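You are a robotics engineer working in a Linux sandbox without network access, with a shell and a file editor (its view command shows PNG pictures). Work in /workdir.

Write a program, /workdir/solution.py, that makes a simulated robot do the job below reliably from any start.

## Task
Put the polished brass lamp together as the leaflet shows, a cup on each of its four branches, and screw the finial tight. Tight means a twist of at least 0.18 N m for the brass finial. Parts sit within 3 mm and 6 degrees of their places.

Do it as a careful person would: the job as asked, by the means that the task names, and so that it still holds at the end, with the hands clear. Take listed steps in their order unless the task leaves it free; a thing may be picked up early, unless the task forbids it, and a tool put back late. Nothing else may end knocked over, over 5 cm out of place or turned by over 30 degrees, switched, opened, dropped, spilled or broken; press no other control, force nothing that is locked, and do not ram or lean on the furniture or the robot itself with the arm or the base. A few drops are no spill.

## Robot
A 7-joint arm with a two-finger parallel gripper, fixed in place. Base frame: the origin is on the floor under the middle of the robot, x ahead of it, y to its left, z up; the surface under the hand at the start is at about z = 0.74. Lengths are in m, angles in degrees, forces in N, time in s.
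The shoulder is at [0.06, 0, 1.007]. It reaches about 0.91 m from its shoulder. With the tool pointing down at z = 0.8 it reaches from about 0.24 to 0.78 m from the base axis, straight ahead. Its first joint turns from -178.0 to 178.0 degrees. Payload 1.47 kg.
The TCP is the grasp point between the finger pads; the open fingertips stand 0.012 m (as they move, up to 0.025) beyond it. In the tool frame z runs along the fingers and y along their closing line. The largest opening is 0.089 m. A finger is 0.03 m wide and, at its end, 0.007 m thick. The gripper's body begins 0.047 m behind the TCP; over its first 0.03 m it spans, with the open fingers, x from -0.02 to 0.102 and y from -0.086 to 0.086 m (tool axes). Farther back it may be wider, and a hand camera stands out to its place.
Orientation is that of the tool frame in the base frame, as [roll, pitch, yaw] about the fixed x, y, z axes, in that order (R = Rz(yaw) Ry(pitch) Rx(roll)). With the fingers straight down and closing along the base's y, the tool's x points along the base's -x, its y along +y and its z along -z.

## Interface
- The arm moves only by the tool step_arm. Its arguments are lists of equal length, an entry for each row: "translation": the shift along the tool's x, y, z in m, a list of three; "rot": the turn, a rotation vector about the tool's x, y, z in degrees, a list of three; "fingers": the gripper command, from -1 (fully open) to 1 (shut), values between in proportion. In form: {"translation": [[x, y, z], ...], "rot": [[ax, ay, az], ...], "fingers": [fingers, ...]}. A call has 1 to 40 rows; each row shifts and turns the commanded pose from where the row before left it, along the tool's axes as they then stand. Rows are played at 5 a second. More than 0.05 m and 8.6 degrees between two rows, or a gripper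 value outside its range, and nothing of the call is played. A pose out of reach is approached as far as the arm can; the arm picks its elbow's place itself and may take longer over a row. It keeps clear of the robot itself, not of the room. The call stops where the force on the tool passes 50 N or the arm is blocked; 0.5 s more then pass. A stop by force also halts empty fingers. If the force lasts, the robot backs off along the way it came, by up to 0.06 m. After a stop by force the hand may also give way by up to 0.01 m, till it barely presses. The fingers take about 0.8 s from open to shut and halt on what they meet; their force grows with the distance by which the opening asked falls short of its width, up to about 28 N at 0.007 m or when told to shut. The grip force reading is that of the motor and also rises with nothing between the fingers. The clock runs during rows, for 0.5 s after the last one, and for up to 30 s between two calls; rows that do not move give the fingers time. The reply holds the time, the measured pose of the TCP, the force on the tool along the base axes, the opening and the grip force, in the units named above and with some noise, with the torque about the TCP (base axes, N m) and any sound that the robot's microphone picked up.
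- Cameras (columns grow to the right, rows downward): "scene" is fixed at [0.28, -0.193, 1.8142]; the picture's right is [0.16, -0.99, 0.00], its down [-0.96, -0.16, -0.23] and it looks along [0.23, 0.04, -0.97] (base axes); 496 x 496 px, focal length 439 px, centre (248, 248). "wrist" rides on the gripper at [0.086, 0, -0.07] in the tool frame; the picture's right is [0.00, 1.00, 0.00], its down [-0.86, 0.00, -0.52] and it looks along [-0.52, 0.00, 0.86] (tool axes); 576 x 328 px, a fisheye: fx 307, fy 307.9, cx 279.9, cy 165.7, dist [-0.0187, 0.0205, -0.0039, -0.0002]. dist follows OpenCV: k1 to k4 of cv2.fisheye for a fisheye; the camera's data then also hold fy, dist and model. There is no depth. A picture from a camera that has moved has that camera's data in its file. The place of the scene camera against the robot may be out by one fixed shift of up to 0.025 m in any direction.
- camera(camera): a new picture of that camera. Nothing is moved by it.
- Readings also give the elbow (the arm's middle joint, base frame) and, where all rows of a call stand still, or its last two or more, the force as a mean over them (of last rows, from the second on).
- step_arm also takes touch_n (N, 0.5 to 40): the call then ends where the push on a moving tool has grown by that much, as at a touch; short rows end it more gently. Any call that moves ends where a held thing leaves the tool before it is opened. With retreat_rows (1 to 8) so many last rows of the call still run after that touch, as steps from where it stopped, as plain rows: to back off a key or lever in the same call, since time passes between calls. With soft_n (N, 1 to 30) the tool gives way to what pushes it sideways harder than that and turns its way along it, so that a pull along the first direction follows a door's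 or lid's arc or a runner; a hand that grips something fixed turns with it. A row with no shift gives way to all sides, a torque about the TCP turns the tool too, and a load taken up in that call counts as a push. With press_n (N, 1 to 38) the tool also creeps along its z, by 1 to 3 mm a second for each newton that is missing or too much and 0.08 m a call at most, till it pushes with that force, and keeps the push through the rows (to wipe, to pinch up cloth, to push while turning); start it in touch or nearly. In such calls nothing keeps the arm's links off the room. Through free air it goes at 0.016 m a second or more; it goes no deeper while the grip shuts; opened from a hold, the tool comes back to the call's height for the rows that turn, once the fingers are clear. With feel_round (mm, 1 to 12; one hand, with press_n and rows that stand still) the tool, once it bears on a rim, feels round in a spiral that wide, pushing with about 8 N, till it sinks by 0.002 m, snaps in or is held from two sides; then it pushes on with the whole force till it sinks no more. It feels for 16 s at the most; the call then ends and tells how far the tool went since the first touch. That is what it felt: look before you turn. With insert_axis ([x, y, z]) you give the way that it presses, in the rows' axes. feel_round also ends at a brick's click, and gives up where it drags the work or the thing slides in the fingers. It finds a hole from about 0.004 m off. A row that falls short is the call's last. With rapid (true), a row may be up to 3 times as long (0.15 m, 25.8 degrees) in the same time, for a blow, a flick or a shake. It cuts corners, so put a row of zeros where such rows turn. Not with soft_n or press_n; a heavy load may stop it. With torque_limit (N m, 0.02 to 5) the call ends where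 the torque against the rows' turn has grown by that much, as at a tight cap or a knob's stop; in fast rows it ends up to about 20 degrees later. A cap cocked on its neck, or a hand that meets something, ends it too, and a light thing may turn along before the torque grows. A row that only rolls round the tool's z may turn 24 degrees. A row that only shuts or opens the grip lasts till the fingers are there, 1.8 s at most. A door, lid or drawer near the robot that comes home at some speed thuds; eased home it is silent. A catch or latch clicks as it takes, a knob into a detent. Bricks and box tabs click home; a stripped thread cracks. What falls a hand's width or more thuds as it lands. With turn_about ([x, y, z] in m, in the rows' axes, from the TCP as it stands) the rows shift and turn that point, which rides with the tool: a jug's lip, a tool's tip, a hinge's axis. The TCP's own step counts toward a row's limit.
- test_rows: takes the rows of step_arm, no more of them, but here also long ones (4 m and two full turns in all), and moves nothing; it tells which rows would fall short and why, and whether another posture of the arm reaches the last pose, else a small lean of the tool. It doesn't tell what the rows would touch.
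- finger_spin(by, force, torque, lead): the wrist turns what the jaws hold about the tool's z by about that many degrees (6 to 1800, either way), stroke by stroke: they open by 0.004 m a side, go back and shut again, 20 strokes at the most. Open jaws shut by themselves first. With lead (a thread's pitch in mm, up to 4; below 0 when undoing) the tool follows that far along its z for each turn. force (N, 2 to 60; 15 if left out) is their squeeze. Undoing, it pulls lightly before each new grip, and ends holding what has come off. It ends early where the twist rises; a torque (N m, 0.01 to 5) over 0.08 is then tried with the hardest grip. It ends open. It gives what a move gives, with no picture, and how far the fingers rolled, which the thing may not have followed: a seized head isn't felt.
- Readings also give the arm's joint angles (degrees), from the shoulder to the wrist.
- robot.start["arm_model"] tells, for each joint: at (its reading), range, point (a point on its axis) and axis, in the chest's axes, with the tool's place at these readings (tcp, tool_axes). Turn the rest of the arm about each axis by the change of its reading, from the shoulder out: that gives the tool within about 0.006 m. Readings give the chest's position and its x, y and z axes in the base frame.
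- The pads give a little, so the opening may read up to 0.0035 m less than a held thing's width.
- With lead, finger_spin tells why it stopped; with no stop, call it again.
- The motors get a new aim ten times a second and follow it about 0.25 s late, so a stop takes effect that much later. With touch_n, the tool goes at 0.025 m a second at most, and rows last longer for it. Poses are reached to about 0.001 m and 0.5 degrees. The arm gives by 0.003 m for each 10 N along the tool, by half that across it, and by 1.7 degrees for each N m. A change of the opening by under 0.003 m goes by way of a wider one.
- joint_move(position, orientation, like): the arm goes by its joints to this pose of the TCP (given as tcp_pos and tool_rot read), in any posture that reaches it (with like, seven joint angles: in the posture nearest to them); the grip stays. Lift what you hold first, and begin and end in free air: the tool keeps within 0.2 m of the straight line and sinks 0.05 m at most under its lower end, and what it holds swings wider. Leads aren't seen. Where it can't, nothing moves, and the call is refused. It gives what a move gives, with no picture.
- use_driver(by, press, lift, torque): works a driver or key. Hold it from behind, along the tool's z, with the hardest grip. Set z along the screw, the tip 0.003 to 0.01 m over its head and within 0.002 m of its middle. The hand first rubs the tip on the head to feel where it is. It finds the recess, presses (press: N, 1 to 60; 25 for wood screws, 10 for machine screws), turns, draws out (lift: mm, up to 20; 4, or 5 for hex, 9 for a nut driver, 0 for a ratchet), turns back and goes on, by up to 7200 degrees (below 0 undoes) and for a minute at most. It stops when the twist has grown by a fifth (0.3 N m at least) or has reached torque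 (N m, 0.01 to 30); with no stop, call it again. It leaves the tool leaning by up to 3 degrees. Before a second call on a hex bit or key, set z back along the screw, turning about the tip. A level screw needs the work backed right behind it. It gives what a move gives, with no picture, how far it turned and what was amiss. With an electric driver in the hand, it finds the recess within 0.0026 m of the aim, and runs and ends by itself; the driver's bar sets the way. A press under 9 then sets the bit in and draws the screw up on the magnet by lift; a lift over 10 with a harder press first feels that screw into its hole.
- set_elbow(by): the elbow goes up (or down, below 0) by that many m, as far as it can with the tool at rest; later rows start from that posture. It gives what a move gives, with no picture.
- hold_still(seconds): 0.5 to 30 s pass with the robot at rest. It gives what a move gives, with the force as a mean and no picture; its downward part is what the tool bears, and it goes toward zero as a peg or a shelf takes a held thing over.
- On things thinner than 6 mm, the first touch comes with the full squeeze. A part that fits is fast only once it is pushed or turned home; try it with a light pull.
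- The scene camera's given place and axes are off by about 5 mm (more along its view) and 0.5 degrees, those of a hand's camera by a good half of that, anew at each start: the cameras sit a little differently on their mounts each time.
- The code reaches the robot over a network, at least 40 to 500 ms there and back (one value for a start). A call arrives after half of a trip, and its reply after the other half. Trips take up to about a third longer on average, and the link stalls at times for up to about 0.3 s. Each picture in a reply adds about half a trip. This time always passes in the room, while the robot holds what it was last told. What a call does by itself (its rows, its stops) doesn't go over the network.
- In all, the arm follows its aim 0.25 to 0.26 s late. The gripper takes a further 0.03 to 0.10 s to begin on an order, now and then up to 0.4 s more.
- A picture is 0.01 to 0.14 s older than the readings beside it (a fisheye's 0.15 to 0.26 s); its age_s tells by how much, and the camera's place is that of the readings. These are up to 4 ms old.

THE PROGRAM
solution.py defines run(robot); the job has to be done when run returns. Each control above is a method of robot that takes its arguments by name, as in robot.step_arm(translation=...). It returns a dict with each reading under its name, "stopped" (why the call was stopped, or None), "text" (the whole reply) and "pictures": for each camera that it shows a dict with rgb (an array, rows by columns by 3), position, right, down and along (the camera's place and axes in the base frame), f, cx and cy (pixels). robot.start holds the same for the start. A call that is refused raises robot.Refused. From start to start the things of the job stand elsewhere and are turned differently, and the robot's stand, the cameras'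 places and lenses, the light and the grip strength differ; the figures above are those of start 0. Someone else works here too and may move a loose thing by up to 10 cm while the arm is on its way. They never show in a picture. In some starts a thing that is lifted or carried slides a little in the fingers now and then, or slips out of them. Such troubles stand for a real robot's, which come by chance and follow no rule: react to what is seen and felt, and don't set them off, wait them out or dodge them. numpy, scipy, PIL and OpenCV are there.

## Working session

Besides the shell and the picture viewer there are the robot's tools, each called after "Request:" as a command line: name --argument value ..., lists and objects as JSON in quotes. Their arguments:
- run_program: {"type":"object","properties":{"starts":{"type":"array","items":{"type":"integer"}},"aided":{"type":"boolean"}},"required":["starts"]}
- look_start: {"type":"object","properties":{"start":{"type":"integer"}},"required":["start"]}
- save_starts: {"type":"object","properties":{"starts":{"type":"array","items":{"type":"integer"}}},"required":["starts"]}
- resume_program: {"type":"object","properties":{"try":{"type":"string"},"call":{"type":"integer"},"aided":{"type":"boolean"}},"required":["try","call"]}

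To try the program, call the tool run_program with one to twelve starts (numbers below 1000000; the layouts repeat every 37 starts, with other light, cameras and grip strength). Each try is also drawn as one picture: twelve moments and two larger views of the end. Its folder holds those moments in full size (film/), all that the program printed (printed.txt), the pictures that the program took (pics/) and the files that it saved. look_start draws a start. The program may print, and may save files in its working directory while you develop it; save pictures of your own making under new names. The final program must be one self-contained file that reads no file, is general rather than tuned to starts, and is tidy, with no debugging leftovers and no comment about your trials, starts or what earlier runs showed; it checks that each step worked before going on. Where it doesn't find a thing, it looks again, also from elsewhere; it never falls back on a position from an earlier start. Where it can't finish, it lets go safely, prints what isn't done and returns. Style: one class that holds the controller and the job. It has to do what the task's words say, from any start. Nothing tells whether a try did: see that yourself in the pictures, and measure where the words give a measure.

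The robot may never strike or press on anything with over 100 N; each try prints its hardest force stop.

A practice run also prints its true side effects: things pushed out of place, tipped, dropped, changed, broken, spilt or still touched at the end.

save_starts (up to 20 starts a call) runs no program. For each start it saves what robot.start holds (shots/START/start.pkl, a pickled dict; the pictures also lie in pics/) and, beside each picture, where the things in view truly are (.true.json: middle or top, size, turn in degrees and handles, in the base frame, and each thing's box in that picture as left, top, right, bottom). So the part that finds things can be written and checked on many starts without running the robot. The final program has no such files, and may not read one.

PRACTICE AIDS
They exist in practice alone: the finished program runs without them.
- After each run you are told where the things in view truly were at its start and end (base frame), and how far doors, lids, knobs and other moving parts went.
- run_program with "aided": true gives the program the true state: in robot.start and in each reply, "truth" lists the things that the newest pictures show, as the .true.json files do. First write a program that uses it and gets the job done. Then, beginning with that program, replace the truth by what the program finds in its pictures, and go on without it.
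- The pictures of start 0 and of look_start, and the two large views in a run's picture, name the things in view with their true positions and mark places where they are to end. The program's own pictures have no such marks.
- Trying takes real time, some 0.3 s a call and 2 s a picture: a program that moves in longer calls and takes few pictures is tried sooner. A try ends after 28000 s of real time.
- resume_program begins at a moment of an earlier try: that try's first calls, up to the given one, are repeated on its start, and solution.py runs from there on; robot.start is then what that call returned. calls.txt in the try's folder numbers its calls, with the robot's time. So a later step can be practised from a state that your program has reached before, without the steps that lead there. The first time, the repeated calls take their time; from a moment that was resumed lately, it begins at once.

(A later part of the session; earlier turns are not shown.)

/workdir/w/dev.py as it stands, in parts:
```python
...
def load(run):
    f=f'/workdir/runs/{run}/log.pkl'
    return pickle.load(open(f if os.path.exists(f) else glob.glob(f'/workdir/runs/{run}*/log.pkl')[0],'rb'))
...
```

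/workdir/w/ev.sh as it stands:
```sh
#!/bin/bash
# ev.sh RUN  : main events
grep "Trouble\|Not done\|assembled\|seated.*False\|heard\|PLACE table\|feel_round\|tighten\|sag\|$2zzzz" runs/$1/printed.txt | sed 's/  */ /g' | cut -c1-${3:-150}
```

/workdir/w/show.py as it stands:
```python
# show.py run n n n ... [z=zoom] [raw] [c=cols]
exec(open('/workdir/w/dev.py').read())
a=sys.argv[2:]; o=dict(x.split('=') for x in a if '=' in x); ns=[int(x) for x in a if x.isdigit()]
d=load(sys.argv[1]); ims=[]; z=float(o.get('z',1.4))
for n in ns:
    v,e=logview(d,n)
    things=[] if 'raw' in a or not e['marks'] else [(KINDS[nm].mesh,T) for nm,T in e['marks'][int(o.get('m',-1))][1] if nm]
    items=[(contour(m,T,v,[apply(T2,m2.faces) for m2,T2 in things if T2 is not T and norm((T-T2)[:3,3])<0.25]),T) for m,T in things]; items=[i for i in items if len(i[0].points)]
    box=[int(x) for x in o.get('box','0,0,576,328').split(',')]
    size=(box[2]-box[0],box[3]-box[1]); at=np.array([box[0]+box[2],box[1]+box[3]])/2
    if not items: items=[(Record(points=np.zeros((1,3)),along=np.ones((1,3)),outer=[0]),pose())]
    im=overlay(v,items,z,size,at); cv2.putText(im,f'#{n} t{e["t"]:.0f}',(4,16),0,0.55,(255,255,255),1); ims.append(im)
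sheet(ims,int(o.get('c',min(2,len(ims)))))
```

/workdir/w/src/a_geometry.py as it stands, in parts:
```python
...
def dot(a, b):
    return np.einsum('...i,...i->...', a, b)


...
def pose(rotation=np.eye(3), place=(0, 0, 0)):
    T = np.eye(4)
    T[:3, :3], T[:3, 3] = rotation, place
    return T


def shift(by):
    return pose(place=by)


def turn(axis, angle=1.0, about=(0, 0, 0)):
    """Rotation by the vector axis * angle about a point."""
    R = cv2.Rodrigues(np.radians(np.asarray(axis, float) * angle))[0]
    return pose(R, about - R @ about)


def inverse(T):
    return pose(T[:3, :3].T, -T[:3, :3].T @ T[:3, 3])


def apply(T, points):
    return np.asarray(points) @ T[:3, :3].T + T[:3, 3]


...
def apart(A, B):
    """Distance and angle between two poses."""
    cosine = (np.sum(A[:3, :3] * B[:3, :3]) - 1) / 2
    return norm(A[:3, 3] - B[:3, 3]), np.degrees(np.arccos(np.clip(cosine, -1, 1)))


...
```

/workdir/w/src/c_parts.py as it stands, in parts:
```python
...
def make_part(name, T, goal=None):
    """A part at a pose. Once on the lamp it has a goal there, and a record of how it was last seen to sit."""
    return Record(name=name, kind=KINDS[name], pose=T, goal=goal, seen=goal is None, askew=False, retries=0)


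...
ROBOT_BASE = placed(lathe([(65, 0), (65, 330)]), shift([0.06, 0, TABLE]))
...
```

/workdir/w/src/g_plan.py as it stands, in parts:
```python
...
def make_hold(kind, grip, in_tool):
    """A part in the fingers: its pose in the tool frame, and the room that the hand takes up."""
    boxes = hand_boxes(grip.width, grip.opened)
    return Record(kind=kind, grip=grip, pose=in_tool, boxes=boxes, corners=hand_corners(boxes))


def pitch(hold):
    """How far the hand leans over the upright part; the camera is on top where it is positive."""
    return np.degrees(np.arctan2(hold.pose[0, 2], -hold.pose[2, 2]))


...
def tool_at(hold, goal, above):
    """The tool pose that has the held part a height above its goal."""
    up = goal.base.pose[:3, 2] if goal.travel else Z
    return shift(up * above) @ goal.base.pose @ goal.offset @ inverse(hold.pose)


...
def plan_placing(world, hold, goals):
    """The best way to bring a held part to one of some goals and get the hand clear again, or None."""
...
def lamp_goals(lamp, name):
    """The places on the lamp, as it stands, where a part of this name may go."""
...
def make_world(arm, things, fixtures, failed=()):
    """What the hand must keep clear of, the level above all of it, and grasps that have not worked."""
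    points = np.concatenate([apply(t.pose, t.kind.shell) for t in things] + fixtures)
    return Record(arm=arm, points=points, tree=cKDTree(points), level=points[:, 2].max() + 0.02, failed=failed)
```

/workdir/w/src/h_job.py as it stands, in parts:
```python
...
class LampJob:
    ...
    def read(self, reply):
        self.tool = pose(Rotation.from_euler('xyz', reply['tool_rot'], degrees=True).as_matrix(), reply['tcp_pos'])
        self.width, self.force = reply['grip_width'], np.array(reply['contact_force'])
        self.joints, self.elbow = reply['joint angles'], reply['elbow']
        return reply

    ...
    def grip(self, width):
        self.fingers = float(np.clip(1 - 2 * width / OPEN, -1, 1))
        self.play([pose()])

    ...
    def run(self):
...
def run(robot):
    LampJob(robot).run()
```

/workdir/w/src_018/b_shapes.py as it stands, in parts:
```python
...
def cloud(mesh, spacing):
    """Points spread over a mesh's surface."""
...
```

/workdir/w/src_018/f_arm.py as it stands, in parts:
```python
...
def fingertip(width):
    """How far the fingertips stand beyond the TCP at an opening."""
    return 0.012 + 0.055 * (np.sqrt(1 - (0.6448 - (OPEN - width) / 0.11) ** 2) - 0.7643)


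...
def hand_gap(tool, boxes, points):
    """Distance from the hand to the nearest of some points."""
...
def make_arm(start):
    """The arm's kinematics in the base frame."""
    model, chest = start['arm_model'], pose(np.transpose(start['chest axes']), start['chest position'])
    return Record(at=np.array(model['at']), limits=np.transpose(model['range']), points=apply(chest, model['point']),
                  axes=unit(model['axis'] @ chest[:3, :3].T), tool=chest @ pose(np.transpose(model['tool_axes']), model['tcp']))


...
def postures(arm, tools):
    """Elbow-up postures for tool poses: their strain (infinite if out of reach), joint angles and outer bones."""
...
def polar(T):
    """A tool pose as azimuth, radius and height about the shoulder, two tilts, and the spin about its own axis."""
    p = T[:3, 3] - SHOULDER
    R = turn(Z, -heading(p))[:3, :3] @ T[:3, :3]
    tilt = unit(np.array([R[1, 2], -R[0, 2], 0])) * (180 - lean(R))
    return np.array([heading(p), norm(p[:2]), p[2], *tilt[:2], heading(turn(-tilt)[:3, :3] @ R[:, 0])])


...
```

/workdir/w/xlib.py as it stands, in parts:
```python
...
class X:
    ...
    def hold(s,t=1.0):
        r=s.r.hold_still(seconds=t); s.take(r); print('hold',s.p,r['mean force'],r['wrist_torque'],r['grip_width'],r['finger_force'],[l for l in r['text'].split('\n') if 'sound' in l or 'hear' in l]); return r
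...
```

```bash
cd /workdir; for s in 1 10; do echo "--- $s"; w/ev.sh 019_start$s 'PICK cup\|' | head -70; done
```

```text
--- 1
Trouble: the vase stem is not where it was seen
 497.9 PLACE table [453.9 159.8 745.9] ln90.7 hd120 None cost 0.27 [32.41 0.43 -0.2 2.49 -8.19 -4.47]
 582.2 play 3 press_n=4.0 feel_round=3.0 [514.8 -7.4 956.6] F [-0.5 -0.2 3.2] T [-0.15, 0.18, -0.03] w 0.0719 
 614.8 play 3 press_n=4.0 feel_round=3.0 [517.4 -8.2 954.4] F [-0.1 -0.3 1.4] T [-0.06, 0.05, -0.02] w 0.0719 
 650.2 play 3 press_n=4.0 feel_round=3.0 [519.9 -10.3 936.1] F [-0.1 -0.2 0.1] T [0.01, 0.02, -0.01] w 0.0716 row 3: it sank and bears again, or is
 857.0 play 3 press_n=4.0 feel_round=3.0 [476.8 -95.4 953.5] F [ 0.1 -0.1 -0.4] T [0.0, 0.0, -0.04] w 0.0068 row 3: it sank and bears again, or is
 1172.5 #129 seated finial False q[37] off [-0.1 -0.2 7.9] 0.0 | true small oil dish d[-0.4 -0.3 48. ] tilt 0 
 1392.2 #134 tighten True False 
== 1392.2 PICK cup [ 627.5 -388.8 740. ] ln0.0 hd-0 grip 46 pitch -0 cost 0.18 [-34.41 0.69 -0.23 0. 0. 4.41]
== 1462.3 PICK cup [ 354.2 -376.2 740. ] ln0.0 hd-0 grip 46 pitch 0 cost 0.06 [-51.97 0.48 -0.23 -0. -0. 6.97]
== 1501.8 PICK cup [ 274.8 -303.7 740. ] ln0.0 hd0 grip 46 pitch 0 cost 0.13 [-54.73 0.37 -0.23 -0. 0. -5.27]
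== 1544.2 PICK cup [ 288.1 -223.9 740. ] ln0.0 hd-0 grip 46 pitch 0 cost 0.20 [-44.47 0.32 -0.23 -0. 0. -0.53]
 heard thud, thud 1567.3
Trouble: the cup has slipped out of the fingers
 1673.3 #174 seated cup False q[7] off [0. 0. 0.] 0.0 
Trouble: no cup is to be seen
 1825.8 #198 seated cup False q[8] off [0. 0. 0.] 0.0 | true oil cup d[-129.3 48.2 1.1] tilt 3 
Trouble: no cup is to be seen
 1959.2 #218 seated cup False q[8] off [0. 0. 0.] 0.0 | true oil cup d[-129.3 47.7 1.6] tilt 3 
Trouble: no cup is to be seen
 2107.9 #242 seated cup False q[8] off [0. 0. 0.] 0.0 | true oil cup d[-129.4 47.7 1.6] tilt 3 
Trouble: no cup is to be seen
 2243.6 #262 seated cup False q[8] off [0. 0. 0.] 0.0 
Trouble: no cup is to be seen
 2398.2 #286 seated cup False q[8] off [0. 0. 0.] 0.0 | true oil cup d[-129.1 48. 1.2] tilt 3 
Trouble: no cup is to be seen
Not done: cup not on the lamp
--- 10
Trouble: the large dish is not where it was seen
 sag 0.016 [ 80. 36. -54. 54. 29. 101. 122.]
 sag 0.021 [ 93. 42. -60. 52. 53. 89. 127.]
 sag 0.022 [ 92. 43. -59. 51. 53. 89. 127.]
 611.3 PLACE table [119.8 533.9 745.9] ln90.7 hd-30 None cost 1.05 [ 75.41 0.52 -0.21 -8.75 -18.03 -14.54]
 658.3 PLACE table [401.8 291.9 745.9] ln90.7 hd180 None cost 1.71 [ 48.66 0.4 -0.21 9.95 -4.38 -138.41]
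 940.1 play 3 press_n=4.0 feel_round=3.0 [469.3 475.2 953.9] F [-0.8 -0.1 1.1] T [0.04, -0.03, 0.02] w 0.0068 row 3: it sank and bears again, or is
 1009.9 PLACE table [160. 477.6 759.4] ln4.2 hd90 None cost 0.77 [78.7 0.51 -0.19 2.22 -9.81 10.62]
 1088.6 play 3 press_n=4.0 feel_round=3.0 [428.8 518.6 953.1] F [-0.7 0.1 1.4] T [-0.02, -0.05, -0.01] w 0.0068 row 3: it sank and bears again, or is
 1315.9 #137 seated finial False q[37] off [0.3 0.7 7.4] 0.4 | true small oil dish d[ 0.8 1.3 47.5] tilt 0 
 1540.9 #142 tighten True False 
== 1540.9 PICK cup [719.4 111. 740. ] ln0.0 hd-0 grip 46 pitch -0 cost 0.16 [ 9.55 0.67 -0.23 -0. -0. 5.45]
== 1613.6 PICK cup [680.6 216.4 740. ] ln0.0 hd0 grip 46 pitch -0 cost 0.42 [19.23 0.66 -0.23 0. -0. -4.23]
== 1657.1 PICK cup [622.5 64.3 740. ] ln0.0 hd0 grip 46 pitch 20 cost 1.33 [ 6.26 0.57 -0.23 18.64 -7.25 68.74]
== 1708.1 PICK cup [460.4 263.6 740. ] ln0.0 hd0 grip 46 pitch 20 cost 2.14 [ 33.69 0.48 -0.23 -19.61 -3.92 -78.69]
 1733.7 PLACE table [260. 380. 740.] ln0.0 hd30 None cost 0.24 [ 62.6 0.43 -0.2 -19.03 -4.3 -77.55]
== 1749.1 PICK cup [259.2 380.6 740. ] ln0.0 hd30 grip 46 pitch 20 cost 2.16 [62. 0.43 -0.23 19.99 -0.7 88. ]
 1775.3 PLACE table [260. 380. 740.] ln0.0 hd30 None cost 0.24 [61.85 0.43 -0.2 19.65 -0.32 88.34]
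== 1793.7 PICK cup [259.5 380.1 740. ] ln0.0 hd30 grip 46 pitch 20 cost 2.15 [61.93 0.43 -0.23 19.99 -0.67 88.07]
 1816.0 PLACE table [260. 380. 740.] ln0.0 hd30 None cost 0.24 [61.89 0.43 -0.2 20.02 -0.48 88.06]
== 1834.5 PICK cup [260.2 380.7 740. ] ln0.0 hd30 grip 46 pitch 20 cost 2.16 [61.89 0.43 -0.23 19.99 -0.66 88.11]
 1856.7 PLACE table [340. 320. 740.] ln0.0 hd-150 None cost 0.24 [ 49.32 0.43 -0.2 -19.64 -3.78 -78.99]
== 1879.8 PICK cup [339.2 319.6 740. ] ln0.0 hd-150 grip 46 pitch 20 cost 2.16 [48.49 0.42 -0.23 19.96 -1.22 86.51]
 1906.3 PLACE table [260. 380. 740.] ln0.0 hd60 None cost 0.24 [ 62.69 0.43 -0.2 -19.52 -3.99 -77.44]
== 1925.3 PICK cup [260.7 380.6 740. ] ln0.0 hd60 grip 46 pitch 20 cost 2.15 [61.83 0.43 -0.23 19.99 -0.64 88.17]
 1953.2 PLACE table [340. 320. 740.] ln0.0 hd-120 None cost 0.24 [ 49.34 0.43 -0.2 -20.16 -3.8 -79.21]
== 1976.3 PICK cup [339. 319.4 740. ] ln0.0 hd-120 grip 46 pitch 20 cost 2.15 [48.48 0.42 -0.23 19.96 -1.22 86.52]
 2003.7 PLACE table [260. 380. 740.] ln0.0 hd90 None cost 0.24 [ 62.63 0.43 -0.2 -18.72 -4.33 -77.2 ]
== 2021.8 PICK cup [260. 380.6 740. ] ln0.0 hd90 grip 46 pitch 20 cost 2.16 [61.91 0.43 -0.23 19.99 -0.67 88.09]
 2049.3 PLACE table [260. 380. 740.] ln0.0 hd90 None cost 0.24 [61.82 0.43 -0.2 20.45 -0.42 88.04]
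== 2067.8 PICK cup [259.8 380.6 740. ] ln0.0 hd90 grip 46 pitch 20 cost 2.15 [61.94 0.43 -0.23 19.99 -0.68 88.06]
 2090.3 PLACE table [260. 380. 740.] ln0.0 hd90 None cost 0.24 [61.82 0.43 -0.2 20.49 -0.59 87.9 ]
== 2109.2 PICK cup [259.9 381.3 740. ] ln0.0 hd90 grip 46 pitch 20 cost 2.15 [61.96 0.43 -0.23 19.99 -0.69 88.04]
 2131.7 PLACE table [340. 320. 740.] ln0.0 hd-90 None cost 0.24 [ 49.28 0.43 -0.2 -20.21 -3.72 -79.24]
== 2155.4 PICK cup [339.6 320. 740. ] ln0.0 hd-90 grip 46 pitch 20 cost 2.15 [48.48 0.42 -0.23 19.96 -1.21 86.52]
 2182.8 PLACE table [260. 380. 740.] ln0.0 hd120 None cost 0.24 [ 62.67 0.43 -0.2 -19.55 -4.15 -77.66]
== 2201.8 PICK cup [260. 380.9 740. ] ln0.0 hd120 grip 46 pitch 20 cost 2.16 [61.93 0.43 -0.23 19.99 -0.67 88.07]
 2228.8 PLACE table [260. 380. 740.] ln0.0 hd120 None cost 0.24 [61.75 0.43 -0.2 20.12 -0.37 88.26]
== 2246.8 PICK cup [261.7 379.3 740. ] ln0.0 hd120 grip 46 pitch 20 cost 2.15 [61.63 0.43 -0.23 19.99 -0.57 88.37]
 2267.5 PLACE table [340. 320. 740.] ln0.0 hd-60 None cost 0.24 [ 49.25 0.43 -0.2 -19.92 -3.68 -79.34]
== 2289.9 PICK cup [340.1 319.7 740. ] ln0.0 hd-60 grip 46 pitch 20 cost 2.16 [48.4 0.42 -0.23 19.96 -1.19 86.6 ]
 2317.1 PLACE table [260. 380. 740.] ln0.0 hd150 None cost 0.24 [ 62.73 0.43 -0.2 -19.44 -4.41 -77.81]
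== 2336.0 PICK cup [260.9 379.6 740. ] ln0.0 hd150 grip 46 pitch 20 cost 2.15 [61.74 0.43 -0.23 19.99 -0.61 88.26]
 2363.0 PLACE table [340. 320. 740.] ln0.0 hd-30 None cost 0.24 [ 49.32 0.43 -0.2 -19.97 -3.51 -79.57]
== 2381.9 PICK cup [340.3 319.6 740. ] ln0.0 hd-30 grip 46 pitch 20 cost 2.15 [48.38 0.42 -0.23 19.97 -1.18 86.62]
 2409.5 PLACE table [260. 380. 740.] ln0.0 hd180 None cost 0.24 [ 62.68 0.43 -0.2 -19.66 -4.17 -77.75]
== 2428.4 PICK cup [259.8 380.2 740. ] ln0.0 hd-180 grip 46 pitch 20 cost 2.15 [61.91 0.43 -0.23 19.99 -0.67 88.09]
 2455.5 PLACE table [340. 320. 740.] ln0.0 hd0 None cost 0.24 [ 49.31 0.42 -0.2 -19.74 -3.71 -79.19]
== 2479.1 PICK cup [340.8 319.6 740. ] ln0.0 hd-0 grip 46 pitch 20 cost 2.16 [48.32 0.43 -0.23 19.97 -1.16 86.68]
 2506.4 PLACE table [260. 380. 740.] ln0.0 hd-150 None cost 0.24 [ 62.68 0.43 -0.2 -19. -4.14 -77.53]
== 2524.7 PICK cup [260.8 380.7 740. ] ln0.0 hd-150 grip 46 pitch 20 cost 2.15 [61.82 0.43 -0.23 19.99 -0.63 88.18]
 2552.0 PLACE table [260. 380. 740.] ln0.0 hd-150 None cost 0.24 [61.84 0.43 -0.2 19.98 -0.45 88.06]
== 2570.1 PICK cup [261. 379.8 740. ] ln0.0 hd-150 grip 46 pitch 20 cost 2.16 [61.75 0.43 -0.23 19.99 -0.61 88.25]
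 2592.3 PLACE table [260. 380. 740.] ln0.0 hd-150 None cost 0.24 [61.76 0.43 -0.2 19.71 -0.31 88.53]
== 2610.7 PICK cup [259.4 379.4 740. ] ln0.0 hd-150 grip 46 pitch 20 cost 2.15 [61.9 0.43 -0.23 19.99 -0.66 88.1 ]
 2633.0 PLACE table [260. 380. 740.] ln0.0 hd-150 None cost 0.24 [61.85 0.43 -0.2 20.22 -0.44 87.95]
== 2651.4 PICK cup [259.6 379.9 740. ] ln0.0 hd-150 grip 46 pitch 20 cost 2.16 [61.92 0.43 -0.23 19.99 -0.67 88.08]
 2673.6 PLACE table [340. 320. 740.] ln0.0 hd30 None cost 0.24 [ 49.21 0.43 -0.2 -19.56 -3.23 -79.41]
== 2696.8 PICK cup [340.1 320.7 740. ] ln0.0 hd30 grip 46 pitch 20 cost 2.15 [48.5 0.43 -0.23 19.96 -1.22 86.5 ]
 2724.2 PLACE table [260. 380. 740.] ln0.0 hd-120 None cost 0.24 [ 62.71 0.43 -0.2 -19.9 -3.88 -77.95]
== 2743.4 PICK cup [259.6 380.4 740. ] ln0.0 hd-120 grip 46 pitch 20 cost 2.14 [61.94 0.43 -0.23 19.99 -0.68 88.06]
 2769.8 PLACE table [260. 380. 740.] ln0.0 hd-120 None cost 0.24 [61.73 0.43 -0.2 20.44 -0.53 87.94]
== 2788.2 PICK cup [260.4 379. 740. ] ln0.0 hd-120 grip 46 pitch 20 cost 2.14 [61.76 0.43 -0.23 19.99 -0.61 88.24]
 2810.7 PLACE table [340. 320. 740.] ln0.0 hd60 None cost 0.24 [ 49.39 0.43 -0.2 -19.83 -3.51 -79.73]
== 2833.3 PICK cup [341.1 320.8 740. ] ln0.0 hd60 grip 46 pitch 20 cost 2.16 [48.4 0.43 -0.23 19.96 -1.19 86.6 ]
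 2860.3 PLACE table [260. 380. 740.] ln0.0 hd60 None cost 0.24 [61.78 0.43 -0.2 19.02 -5.29 73.08]
== 2874.9 PICK cup [260.3 379.8 740. ] ln0.0 hd60 grip 46 pitch 20 cost 2.16 [61.82 0.43 -0.23 19.99 -0.64 88.18]
 2897.7 PLACE table [260. 380. 740.] ln0.0 hd60 None cost 0.24 [61.58 0.43 -0.2 19.68 -0.13 88.53]
== 2915.9 PICK cup [260.7 380.1 740. ] ln0.0 hd60 grip 46 pitch 20 cost 2.15 [61.8 0.43 -0.23 19.99 -0.63 88.2 ]
 2937.7 PLACE table [340. 320. 740.] ln0.0 hd-120 None cost 0.24 [ 49.35 0.43 -0.2 -19.98 -3.87 -79.38]
```

```bash
cd /workdir; grep -n -A14 "1544.2 PICK" runs/019_start1/printed.txt | sed 's/  */ /g' | cut -c1-200; grep " survey " runs/019_start1/printed.txt | tail -6 | cut -c1-200; ls runs/019_start1/film; grep -n "15[56][0-9]\.[0-9]" runs/019_start1/calls.txt | cut -c1-200 | head -20
```

```text
471:== 1544.2 PICK cup [ 288.1 -223.9 740. ] ln0.0 hd-0 grip 46 pitch 0 cost 0.20 [-44.47 0.32 -0.23 -0. 0. -0.53]
472- 1554.1 #153 sight cup [ 287.2 -223.3 740. ] ln0.0 hd-0 q[79] | true oil cup d[0.2 0.7 0.5] tilt 0 
473- 1557.6 play 4 touch_n=5.0 [ 288. -224.7 781.5] F [ 0.5 0.6 -0.1] T [-0.03, 0.0, 0.05] w 0.0579 
474- 1557.6 #154 sight cup [ 287.2 -223.1 740. ] ln0.0 hd-0 q[63] | true oil cup d[0.2 0.9 0.5] tilt 0 
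475- 1561.9 play 1 touch_n=5.0 [ 287.7 -223.1 777.1] F [ 0.3 -0.9 -0.4] T [0.0, -0.01, 0.0] w 0.0579 
476- heard thud, thud 1567.3
477-Trouble: the cup has slipped out of the fingers
478- 1602.0 #166 track foot+15 [458.3 -54.2 740. ] ln0.0 hd-0 q0.48 len7869 
479- 1602.0 #166 track foot+15 [458.4 -54.2 740. ] ln0.0 hd-0 q0.48 len7870 
480- 1602.0 #166 track foot+15 [ 379.5 -115.7 740. ] ln0.0 hd-0 q0.06 len10500 
481- 1602.0 #166 track foot+15 [380.7 4. 740. ] ln0.0 hd-0 q0.05 len8182 
482- 1629.9 #170 track foot+15 [458.8 -54.1 740. ] ln0.0 hd-0 q0.51 len12202 | true lamp foot d[0.9 0.9 0.5] tilt 0 
483- 1629.9 #170 track branch ring+7 [458.3 -54.1 900. ] ln0.0 hd115 q0.42 len6714 | true branch ring d[ 0.3 -0.1 0. ] tilt 0 
484- 1629.9 #170 find_crown q[41] 
485- 1629.9 #170 track branch+0 [475.5 -46.2 921.6] ln4.0 hd25 q0.39 len740 | true lamp branch d[-0.1 -0.3 0.7] tilt 3 
   1629.9 #170 survey  
   1782.5 #194 survey  
   1915.7 #214 survey  
   2064.3 #238 survey  
   2200.1 #258 survey  
   2354.8 #282 survey  
00_0s.png
01_50s.png
02_125s.png
03_225s.png
04_355s.png
05_489s.png
06_799s.png
07_1066s.png
08_1374s.png
09_1705s.png
10_2014s.png
11_2433s.png
645:645 1554.1 s step_arm
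646:646 1554.5 s camera
647:647 1557.6 s step_arm
648:648 1558.1 s camera
649:649 1559.2 s step_arm
650:650 1560.1 s step_arm
651:651 1561.0 s step_arm
652:652 1561.9 s step_arm
653:653 1563.4 s step_arm
654:654 1564.8 s step_arm
655:655 1567.3 s step_arm
656:656 1568.6 s step_arm
```

View /workdir/runs/019_start1/film.png

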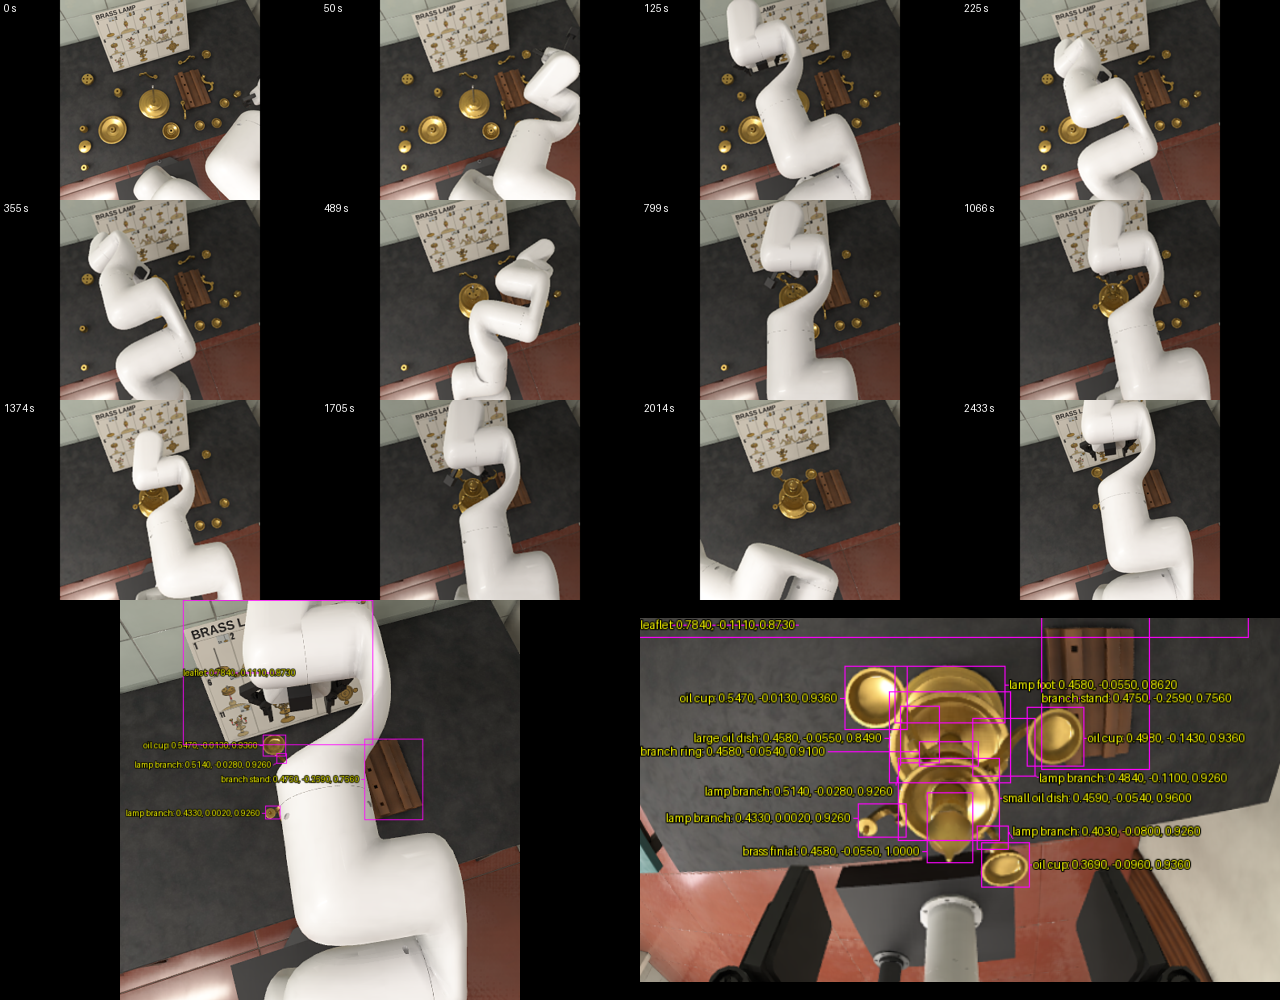

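```bash
cd /workdir; python - <<'E'
import glob,re
for f in sorted(glob.glob('runs/01[4-9]*/printed.txt')):
    L=open(f).read().split('\n')
    for i,l in enumerate(L):
        if 'slipped out' in l:
            pk=[x for x in L[:i] if 'PICK' in x][-1]; sv=[x for x in L[i:] if ' survey ' in x][:1]
            name=re.search(r'the (.*) has slipped',l).group(1)
            print(f[5:-12],re.sub(' +',' ',pk)[:90]); print('     prev:',re.sub(' +',' ',L[i-1])[:80]); print('     ->',[s.strip() for s in re.split(';|survey',sv[0]) if name in s] if sv else None)
E
python w/show.py 019_start1 155 156 157 158 159 160 raw z=0.9 c=3
```

```text
018_start3 == 867.3 PICK finial [555.6 125.2 740. ] ln0.0 hd-0 grip 32 pitch 0 cost 1.45 [15.07 0.51 
     prev:  883.8 play 1 touch_n=5.0 [554.1 132.6 781.5] F [ 0.1 -0.7 0. ] T [0.0, -0.02, 0
     -> ['finial 341,27 86 q51']
018_start3 == 2051.1 PICK cup [440.1 221. 740. ] ln0.0 hd0 grip 46 pitch 0 cost 0.17 [30.18 0.44 -0.2
     prev:  heard thud, thud, thud 2074.4
     -> ['cup 372,-268 0 q68', 'cup 329,-143 0 q46', 'cup 421,-343 0 q69', 'cup 713,-13 66 q40']
019_start1 == 1544.2 PICK cup [ 288.1 -223.9 740. ] ln0.0 hd-0 grip 46 pitch 0 cost 0.20 [-44.47 0.32
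     prev:  heard thud, thud 1567.3
     -> []
019_start3 == 1249.6 PICK finial [555.7 125. 740. ] ln0.0 hd-0 grip 32 pitch -10 cost 0.65 [ 14.36 0.
     prev:  1268.5 play 1 touch_n=5.0 [555.5 126.6 781.3] F [-0.4 -0.2 1. ] T [-0.01, 0.0, 
     -> ['finial 592,258 86 q57']
019_start3 == 1985.1 PICK cup [ 420.8 -342.9 740. ] ln0.0 hd-0 grip 46 pitch 0 cost 0.04 [-43.55 0.5 
     prev:  2030.9 play 1 touch_n=5.0 [ 419.7 -342.1 776. ] F [0.5 1.3 0. ] T [-0.03, 0.03,
     -> ['cup 372,-268 0 q65', 'cup 330,-143 0 q48', 'cup 420,141 0 q64', 'cup 437,-314 66 q40']
019_start33 == 235.1 PICK large dish [497. 253.6 740. ] ln0.0 hd0 grip 26 pitch -0 cost 1.33 [30.13 0.
     prev:  299.6 #38 pivot w 0.0077 F [-4.1 1.6 0.9] EXC
     -> []
019_start33 == 1523.5 PICK cup [ 510.6 -375.2 740. ] ln0.0 hd0 grip 46 pitch -0 cost 0.12 [-39.78 0.59
     prev:  heard thud, thud 1573.7
     -> ['cup 328,-325 0 q74', 'cup 340,322 0 q74', 'cup 351,-130 0 q55', 'cup 441,-326 66 q42']
```

View /workdir/w/m0.png

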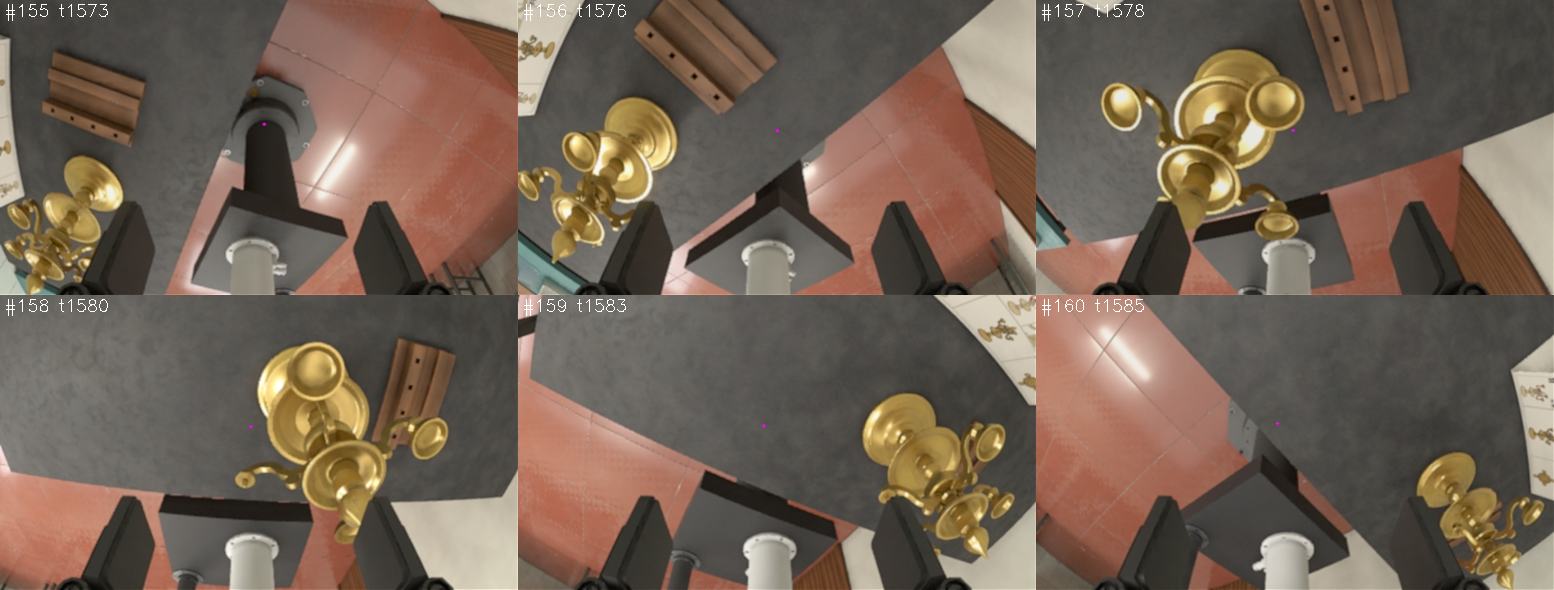

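```bash
cd /workdir; cat > w/state.py <<'E'
exec(open('/workdir/w/dev.py').read())
def state(run,n,m=-1):
    """lamp and loose parts as logged at picture n"""
    d=load(run); marks=d['log'][n]['marks'][m][1]; s=int(run.split('start')[1])
    arm=make_arm(pickle.load(open(f'/workdir/shots/{s%37}/start.pkl','rb')))
    parts=[make_part(nm,T) for nm,T in marks if nm]; lamp=[parts[0]]; loose=[]
    for p in parts[1:]:
        try: goals=lamp_goals(lamp,p.name)
        except StopIteration: goals=[]
        g=min(goals,key=lambda g:np.dot(apart(g.base.pose@g.offset,p.pose),(1,1e-4)),default=None)
        if g is not None and apart(g.base.pose@g.offset,p.pose)[0]<0.009: p.goal=g; lamp.append(p)
        else: loose.append(p)
    return d,arm,lamp,loose
E
cat > w/t1.py <<'E'
exec(open('/workdir/w/state.py').read())
d,arm,lamp,loose=state('019_start10',390)
print([p.name for p in lamp],[p.name for p in loose])
world=make_world(arm,lamp,[cloud(ROBOT_BASE,0.02)]); goals=lamp_goals(lamp,'cup'); cup=loose[0]; k=cup.kind; grip=k.grips[0]
print(polar(goals[0].base.pose@goals[0].offset), polar(lamp[0].pose))
for p in (10,15,19,20,24,28,35,42,50,-10,-20,-28,-35,-42,-50):
  for share in (1,0.55):
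    tool=shift(apply(cup.pose,grip.contact))@turn(X,180)@turn(Y,-p)@shift([0,0,share*grip.depth-fingertip(grip.width)]); hold=make_hold(k,grip,inverse(tool)@cup.pose)
    pl=plan_placing(world,hold,goals); seats=[tool_at(hold,g,0) for g in goals]; s=postures(arm,seats)[0]; su=postures(arm,[shift(Z*0.051)@t for t in seats])[0]
    gaps=[hand_gap(t,hold.boxes,world.points) for t in seats]
    print(round(pitch(hold)),share,pl and round(pl.cost,2),' '.join(f'{min(g*1e3,99):.0f}'+('' if b<9 else '^' if a<9 else 'x') for g,a,b in zip(gaps,s,su)))
E
OMP_NUM_THREADS=1 python w/t1.py
```

```text
['foot', 'vase stem', 'collar', 'large dish', 'beaded stem', 'branch ring', 'branch', 'branch', 'branch', 'branch', 'slim stem', 'small dish', 'finial', 'cup', 'cup', 'cup'] ['cup']
[  55.558     0.7419   -0.0841   94.2839 -150.1999 -144.9769] [  51.307     0.6585   -0.267    30.7268 -177.352  -109.0368]
-10 1 None 0x 0x 6x 8x 4x 2x 5x 5x 4x 10x 16x 19x 19x 19x 16x 10x 4x 5x 5x 2x 4x 8x 8x 0x
-10 0.55 None 0x 0x 8x 11x 6x 5x 8x 6x 5x 12x 20x 25x 25x 25x 20x 12x 5x 6x 8x 5x 5x 11x 11x 0x
-15 1 None 0x 0x 6x 2x 1x 3x 4x 5x 4x 10x 16x 19x 19x 19x 16x 10x 4x 5x 4x 2x 1x 1x 8x 0x
-15 0.55 None 0x 0x 6x 5x 1x 6x 8x 6x 5x 12x 20x 25x 25x 25x 19x 12x 5x 6x 8x 5x 1x 5x 8x 0x
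-19 1 None 0^ 0x 6x 0x 0x 2x 4x 5x 3x 9x 16x 18x 18x 18x 16x 9x 3x 5x 4x 2x 0^ 0^ 7x 0x
-19 0.55 None 0^ 0x 6x 1x 0x 6x 8x 7x 5x 12x 20x 23x 23x 23x 19x 12x 5x 7x 8x 5x 0^ 1^ 7x 0x
-20 1 None 0 0^ 6x 0x 0x 2x 4x 5x 3x 9x 16x 18x 18x 18x 16x 9x 3x 5x 4x 2^ 0 0^ 6x 0x
-20 0.55 None 0 0^ 6x 0x 0x 6x 8x 7x 5x 12x 20x 23x 23x 23x 20x 12x 5x 7x 8x 5^ 0 0^ 6x 0x
-24 1 None 0 0 1x 0x 0x 2x 4x 5x 3x 8x 16x 17x 17x 17x 16x 8x 3x 5x 4x 2^ 0 0 0x 0x
-24 0.55 None 0 0^ 1x 0x 0x 5x 8x 7x 6x 12x 20x 22x 22x 22x 20x 12x 6x 7x 8x 5^ 0 0 0x 0x
-28 1 None 0 0 0^ 0x 0x 1x 4x 5x 3x 8x 16x 17x 17x 17x 16x 8x 3x 5x 3x 1 0 0 0x 0^
-28 0.55 0.89 0 0 0^ 0x 0x 5x 8x 7x 6x 13x 20x 21x 21x 21x 20x 12x 6x 7x 8x 5 0 0 0x 0^
-35 1 None 0 0 0 0x 0x 1x 3x 5x 3x 8x 16x 16x 16x 16x 15x 8x 3x 5x 3^ 1 0 0 0x 0
-35 0.55 0.9 0 0 0 0x 0x 4x 6x 7x 7x 13x 20x 20x 20x 20x 20x 13x 7x 7x 6^ 4 0 0 0x 0
-42 1 1.78 0 0 0 0x 0x 0x 2x 5x 4x 9x 16x 16x 16x 16x 16x 8x 4x 5x 2 1 0 0 0x 0
-42 0.55 1.02 0 0 0 0x 0x 2x 5x 8x 9x 15x 19x 19x 19x 19x 19x 15x 9x 8x 5 3 0 0 0x 0
-50 1 1.58 0 0 0 0x 0x 0x 2x 4x 5x 10x 16x 16x 16x 16x 16x 10x 5x 4x 2 0 0 0 0x 0
-50 0.55 1.24 0 0 0 0x 0x 1x 4x 8x 10x 17x 18x 18x 18x 18x 18x 17x 10x 8x 4 1 0 0 0x 0
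10 1 None 9x 8x 16x 10x 4x 5x 5x 2x 4x 8x 10x 18x 19x 18x 10x 8x 4x 2x 5x 5x 4x 10x 16x 8x
10 0.55 None 15x 14x 20x 12x 5x 6x 8x 5x 5x 11x 11x 24x 25x 24x 11x 11x 6x 5x 8x 6x 5x 12x 20x 14x
20 1 1.6 18x 18x 16x 9x 3x 5x 4x 2^ 0 0 0 0 2 0^ 0x 0x 0x 2x 4x 5x 3x 9x 16x 18x
20 0.55 1.09 23x 23x 20x 12x 5x 7x 8x 5^ 0 0 1 1 4 2^ 0x 0x 0x 6x 8x 7x 5x 12x 20x 23x
28 1 None 17x 17x 16x 8x 3x 5x 3x 1 0 0 0 0 0 0 0^ 0x 0x 1x 4x 5x 3x 8x 16x 17x
28 0.55 0.71 21x 21x 20x 12x 6x 7x 8x 5 0 0 0 0 0 0 0x 0x 0x 5x 8x 7x 6x 13x 20x 21x
35 1 None 16x 16x 15x 8x 3x 5x 3^ 1 0 0 0 0 0 0 0 0x 0x 1x 3x 5x 3x 8x 16x 16x
35 0.55 0.72 20x 20x 20x 13x 7x 7x 6^ 4 0 0 0 0 0 0 0^ 0x 0x 4x 6x 7x 7x 13x 20x 20x
42 1 1.65 16x 16x 16x 8x 4x 5x 2 1 0 0 0 0 0 0 0 0x 0x 0x 2x 5x 4x 9x 16x 16x
42 0.55 0.9 19x 19x 19x 15x 9x 8x 5 3 0 0 0 0 0 0 0 0x 0x 2x 5x 8x 9x 15x 19x 19x
50 1 1.48 16x 16x 16x 10x 5x 4x 2 0 0 0 0 0 0 0 0 0x 0x 0x 2x 4x 5x 10x 16x 16x
50 0.55 1.14 18x 18x 18x 17x 10x 8x 4 1 0 0 0 0 0 0 0 0x 0x 1x 4x 8x 10x 17x 18x 18x
```

```bash
cd /workdir; grep " survey " runs/019_start3/printed.txt | head -3 | cut -c1-700; cat w/sv.py; sed -n '/1249.6 PICK/,/1769.8/p' runs/019_start3/printed.txt | grep -v "track branch\|seated branch\|find_crown" | sed 's/  */ /g' | cut -c1-190 | head -70
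```

```text
     79.1 #21 survey large dish 434,263 0 q59; small dish 374,-12 0 q64; branch ring 592,297 0 q54; collar 486,443 0 q67; branch 398,-122 91 q52; cup 330,-143 0 q49; cup 372,-268 0 q64; cup 653,15 0 q58; cup 421,-343 0 q69; vase stem 322,101 0 q60; branch 576,-334 4 q48; branch 652,-287 4 q45; finial 556,125 0 q58; None 400,466 180 q0; slim stem 619,143 0 q72; branch 541,-205 2 q52 
    445.8 #63 survey small dish 374,-12 0 q64; branch ring 592,297 0 q56; branch 398,-122 91 q52; cup 330,-143 0 q48; cup 372,-268 0 q64; cup 420,141 0 q64; cup 421,-343 0 q68; branch 576,-333 4 q46; branch 652,-287 4 q41; finial 556,125 0 q55; None 399,467 180 q0; slim stem 619,143 0 q72; branch 540,-205 2 q52 
    563.0 #87 survey small dish 374,-12 0 q64; branch ring 592,297 0 q56; branch 398,-122 91 q52; cup 330,-143 0 q50; cup 372,-268 0 q62; cup 420,141 0 q63; cup 421,-343 0 q67; branch 576,-334 4 q46; branch 652,-287 4 q41; beaded stem 398,467 0 q43; finial 556,125 0 q55; slim stem 619,143 0 q71; branch 540,-205 2 q50 
# sv.py run first count [names...]: replay a survey
exec(open('/workdir/w/dev.py').read())
d=load(sys.argv[1]); a,n=int(sys.argv[2]),int(sys.argv[3]); views=[logview(d,i)[0] for i in range(a,a+n)]
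last=next(e for e in d['log'][a+n-1:] if any(m[0]=='survey' for m in e['marks'])); things=[m for m in last['marks'] if m[0]=='survey'][0][1]
foot=things[0][1]; lamp=[Record(kind=KINDS[nm],pose=T) for nm,T in things if nm and norm((T-foot)[:2,3])<0.11 and (nm=='foot' or T[2,3]>0.77)]
leaflet=find_leaflet(views)
for v in views: cover(v,leaflet,4); cover(v,assembly(lamp),3)
xs, ys = np.arange(-0.1, 1.05, 0.003), np.arange(-0.85, 0.9, 0.003)
g=level_grid(xs,ys,TABLE+0.008); im=overhead(views,'brass',g); fr=overhead(views,'light',g)
cv2.imwrite('w/m0.png',cv2.resize(np.dstack([fr*90,fr*60+im*180,fr*60+im*180]).clip(0,255).astype(np.uint8)[::-1,::-1],None,fx=2,fy=2))
t0=time.time()
for f in find_parts(views,sorted(set(STEPS))):
    b=max(f.values(),key=lambda x:x.evidence); print((apply(b.pose,b.kind.middle)*1e3).round(),' | '.join(f'{k} q{x.quality:.2f} e{x.evidence:.0f} c{x.cover:.0f} ln{lean(x.pose):.0f}' for k,x in f.items()))
print(time.time()-t0)
== 1249.6 PICK finial [555.7 125. 740. ] ln0.0 hd-0 grip 32 pitch -10 cost 0.65 [ 14.36 0.51 -0.23 -10. -0.11 90.64]
 1262.2 #152 sight finial [556.2 124.5 740. ] ln0.0 hd0 q[46] | true vase stem d[ 25.3 123.5 -27. ] tilt 0 
 1265.5 play 4 touch_n=5.0 [556.1 126.9 785.3] F [ 0. -0.1 0.1] T [-0.01, -0.01, -0.01] w 0.0441 
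 1265.5 #153 sight finial [556.1 124.4 740. ] ln0.0 hd0 q[37] | true vase stem d[ 25.1 123.4 -27. ] tilt 0 
 1268.5 play 1 touch_n=5.0 [555.5 126.6 781.3] F [-0.4 -0.2 1. ] T [-0.01, 0.0, 0.0] w 0.0441 
Trouble: the finial has slipped out of the fingers
 1309.2 #165 track foot+11 [529.7 0.1 740. ] ln0.0 hd0 q0.48 len8201 | true lamp foot d[-0.3 0.1 0.5] tilt 0 
 1309.2 #165 track foot+11 [529.7 0.1 740. ] ln0.0 hd0 q0.48 len8201 | true lamp foot d[-0.3 0.1 0.5] tilt 0 
 1309.2 #165 track foot+11 [444.6 -48.4 740. ] ln0.0 hd0 q0.05 len8317 | true lamp foot d[-85.4 -48.4 0.5] tilt 0 
 1309.2 #165 track foot+11 [531.7 -99.4 740. ] ln0.0 hd0 q0.06 len9565 | true lamp foot d[ 1.7 -99.4 0.5] tilt 0 
 1337.4 #169 track foot+11 [529.9 0.2 740. ] ln0.0 hd0 q0.50 len9499 | true lamp foot d[-0.2 0.2 0.5] tilt 0 
 1337.4 #169 survey cup 330,-143 0 q49; cup 372,-268 0 q64; cup 420,142 0 q65; cup 421,-343 0 q69; finial 592,258 86 q57 
== 1337.4 PICK finial [593.5 287.8 753.6] ln86.0 hd-93 grip 32 pitch -86 cost 1.30 [25.78 0.59 -0.24 0. -0. 61.24]
 1373.4 #170 sight finial [593.9 286.9 753.6] ln86.0 hd-94 q[32] | true oil cup d[173.1 116. 1.7] tilt 0 
 1377.2 play 4 touch_n=5.0 [592.1 255.6 769.4] F [ 0.4 0.3 -0.4] T [-0.01, -0.03, -0.02] w 0.044 
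 1377.2 #171 sight finial [593.7 286.5 753.6] ln86.0 hd-94 q[28] | true oil cup d[172.8 115.7 1.7] tilt 0 
 1380.8 play 1 touch_n=5.0 [591.9 254.8 766. ] F [ 0.7 -0.4 -0.2] T [-0.02, 0.04, 0.01] w 0.044 
 1386.2 #172 find_in_hand [1.6 0.6 9.4] pitch -82.9 roll 0.0 w0.0319 q28>39 | true lamp branch d[ 21.5 211.4 180.8] tilt 3 
 1386.2 PLACE lamp [529.8 0.1 970.1] ln0.0 hd105 None cost 1.02 [ -1.03 0.47 0.03 79.58 23.31 -73.7 ]
 1400.8 #173 find_in_hand [ 0.3 0.3 10.2] pitch -83.3 roll -0.1 w0.0319 q37>39 | true small oil dish d[-1. 0.7 75.3] tilt 0 
 1400.8 #173 track foot+11 [530.3 -0.9 740. ] ln0.0 hd0 q0.17 len1078 | true lamp foot d[ 0.3 -0.9 0.5] tilt 0 
 1400.8 #173 engage EXC depth -20.3 EXC
Trouble: the lamp is not where it was seen
 1406.0 PLACE table [593.7 286.5 753.6] ln86.0 hd-94 cost -1.00 [25.63 0.59 -0.18 2.11 -1.71 60.95]
 1418.2 #174 find_in_hand [ 1.1 -0.2 9.8] pitch -80.7 roll -0.3 w0.0317 q29>42 | true oil cup d[173.8 115.8 59.3] tilt 0 
 1425.3 play 1 touch_n=4.2 [591.4 253.4 773.3] F [ 0.6 0.8 -2.7] T [-0.02, 0.01, 0.02] w 0.0317 
 1426.5 play 3 touch_n=4.2 [591.3 253.6 767.6] F [ 0.6 0.5 -2.1] T [-0.06, 0.0, 0.0] w 0.0317 
 1427.7 play 3 touch_n=4.2 [591.1 253.5 766.7] F [ 0.2 0.6 -1.5] T [-0.04, -0.03, 0.01] w 0.0317 row 3: the force on the tool changed 
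 1427.7 #174 lower above 1.2 F [ 0.2 0.6 -1.5] 
 1479.5 #190 track foot+11 [529.8 0.3 740. ] ln0.0 hd0 q0.49 len8152 | true lamp foot d[-0.2 0.3 0.5] tilt 0 
 1479.5 #190 track foot+11 [529.8 0.4 740. ] ln0.0 hd0 q0.49 len8139 | true lamp foot d[-0.2 0.4 0.5] tilt 0 
 1479.5 #190 track foot+11 [435.5 -28.4 740. ] ln0.0 hd0 q0.03 len7744 | true lamp foot d[-94.5 -28.4 0.5] tilt 0 
 1479.5 #190 track foot+11 [524.6 -99.9 740. ] ln0.0 hd0 q0.06 len9587 | true lamp foot d[ -5.5 -99.9 0.5] tilt 0 
 1506.1 #194 track foot+11 [530.1 0.4 740. ] ln0.0 hd0 q0.51 len9443 | true lamp foot d[0.1 0.4 0.5] tilt 0 
 1506.1 #194 survey cup 330,-143 0 q50; cup 420,141 0 q64; cup 372,-268 0 q63; cup 421,-343 0 q67; finial 591,258 86 q58 
== 1506.1 PICK finial [593.2 287.7 753.6] ln86.0 hd-93 grip 32 pitch -86 cost 1.29 [25.8 0.59 -0.24 0. -0. 60.79]
 1545.5 #195 sight finial [593.3 287.2 753.6] ln86.0 hd-94 q[47] | true oil cup d[172.3 116.4 1.7] tilt 0 
 1549.2 play 3 touch_n=5.0 [590.6 257. 769.8] F [-0.2 -0.5 -0.5] T [0.03, -0.01, 0.01] w 0.044 
 1549.2 #196 sight finial [593.1 286.5 753.6] ln86.0 hd-93 q[32] | true oil cup d[172.3 115.6 1.7] tilt 0 
 1553.0 play 1 touch_n=5.0 [591.3 255.5 765.6] F [0.3 0.5 0.3] T [-0.03, 0.0, 0.01] w 0.044 
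 1558.3 #197 find_in_hand [0.3 0.6 9.5] pitch -84.7 roll 0.0 w0.0314 q40>40 | true lamp branch d[ 18.5 212.1 179. ] tilt 3 
 1558.3 PLACE lamp [530.1 0.4 970. ] ln0.0 hd105 None cost 1.06 [ -1.04 0.47 0.03 81.53 23.04 -74.23]
 1573.6 #198 find_in_hand [-0.1 0. 10.1] pitch -85.0 roll 0.0 w0.0314 q42>42 | true small oil dish d[-0.4 0.5 75.4] tilt 0 
 1573.6 #198 track foot+11 [530.4 -0.5 740. ] ln0.0 hd0 q0.14 len1042 | true lamp foot d[ 0.4 -0.5 0.5] tilt 0 
 1573.6 #198 engage EXC depth -20.5 EXC
Trouble: the lamp is not where it was seen
 1579.2 PLACE table [370.1 300. 753.6] ln86.0 hd0 None cost 0.66 [ 41.34 0.45 -0.21 0.59 0.76 138.61]
 1593.1 #199 find_in_hand [0.5 0.4 9.6] pitch -85.0 roll -0.0 w0.0314 q41>41 | true oil cup d[-18.8 158.3 33.2] tilt 0 
 1600.0 play 1 touch_n=4.2 [401.3 300.3 773.4] F [-0.4 0.1 -2. ] T [-0.04, -0.04, -0.01] w 0.0314 
 1601.1 play 3 touch_n=4.2 [401. 300.4 767.1] F [ 0.3 -0.7 -2.7] T [0.0, -0.01, 0.01] w 0.0314 
 1602.2 play 3 touch_n=4.2 [400.8 300.3 765.9] F [-0.6 0. -2.2] T [0.0, -0.04, 0.01] w 0.0314 row 2: the force on the tool changed 
 1602.2 #199 lower above 0.6 F [-0.6 0. -2.2] 
 1640.6 #211 track foot+11 [529.8 0.4 740. ] ln0.0 hd0 q0.52 len8287 | true lamp foot d[-0.2 0.4 0.5] tilt 0 
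 1640.6 #211 track foot+11 [529.9 0.4 740. ] ln0.0 hd0 q0.52 len8287 | true lamp foot d[-0.1 0.4 0.5] tilt 0 
 1640.6 #211 track foot+11 [441. -40.6 740. ] ln0.0 hd0 q0.05 len7844 | true lamp foot d[-89. -40.6 0.5] tilt 0 
 1640.6 #211 track foot+11 [ 523.8 -100.6 740. ] ln0.0 hd0 q0.06 len9467 | true lamp foot d[ -6.2 -100.6 0.5] tilt 0 
 1665.0 #215 track foot+11 [530.1 0.6 740. ] ln0.0 hd0 q0.52 len9454 | true lamp foot d[0.1 0.6 0.5] tilt 0 
 1665.0 #215 survey cup 330,-143 0 q50; cup 372,-268 0 q63; cup 420,141 0 q65; cup 421,-343 0 q69; finial 398,300 86 q58 
== 1665.0 PICK finial [368.2 300.2 753.6] ln86.0 hd0 grip 32 pitch 86 cost 1.30 [ 41.54 0.45 -0.24 0. -0. -41.12]
 1704.9 #216 sight finial [368. 300.7 753.6] ln86.0 hd-0 q[50] | true oil cup d[-21. 159.5 1.7] tilt 0 
 1708.6 play 3 touch_n=5.0 [399.3 300.5 771.1] F [ 0.4 -0.4 0. ] T [-0.04, -0.01, 0.01] w 0.0441 
 1708.6 #217 sight finial [367.2 301. 753.6] ln86.0 hd-0 q[37] | true oil cup d[-21.9 159.7 1.7] tilt 0 
 1712.4 play 1 touch_n=5.0 [397.9 300.7 766.9] F [0.4 0.2 0.4] T [0.01, 0.01, -0.02] w 0.0441 
 1718.8 #218 find_in_hand [ 1.2 0. 10.9] pitch 85.7 roll -0.4 w0.0316 q38>38 | true lamp branch d[-84.8 260.3 179.8] tilt 3 
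 1718.8 PLACE lamp [530.1 0.6 970. ] ln0.0 hd75 None cost 1.14 [ -1.22 0.47 0.03 83.16 -20.85 75.55]
 1729.2 #219 find_in_hand [ 1.6 0.1 10.9] pitch 85.2 roll -0.3 w0.0316 q38>38 | true small oil dish d[-1.9 0.3 74.5] tilt 0 
 1729.2 #219 track foot+11 [531. 0.2 740. ] ln0.0 hd0 q0.49 len139 | true lamp foot d[1. 0.2 0.5] tilt 0 
 1735.3 play 4 touch_n=3.0 [ 528.3 -10.1 1019.6] F [ 0. 1.1 -2. ] T [-0.01, 0.0, 0.0] w 0.0316 
 1735.3 #220 find_in_hand [ 2. 0.2 10.8] pitch 85.0 roll -0.4 w0.0316 q38>38 | true small oil dish d[ 0.4 0.4 59.7] tilt 0 
 1735.3 #220 track foot+11 [530.6 0.1 740. ] ln0.0 hd0 q0.50 len180 | true lamp foot d[0.6 0.1 0.5] tilt 0 
```

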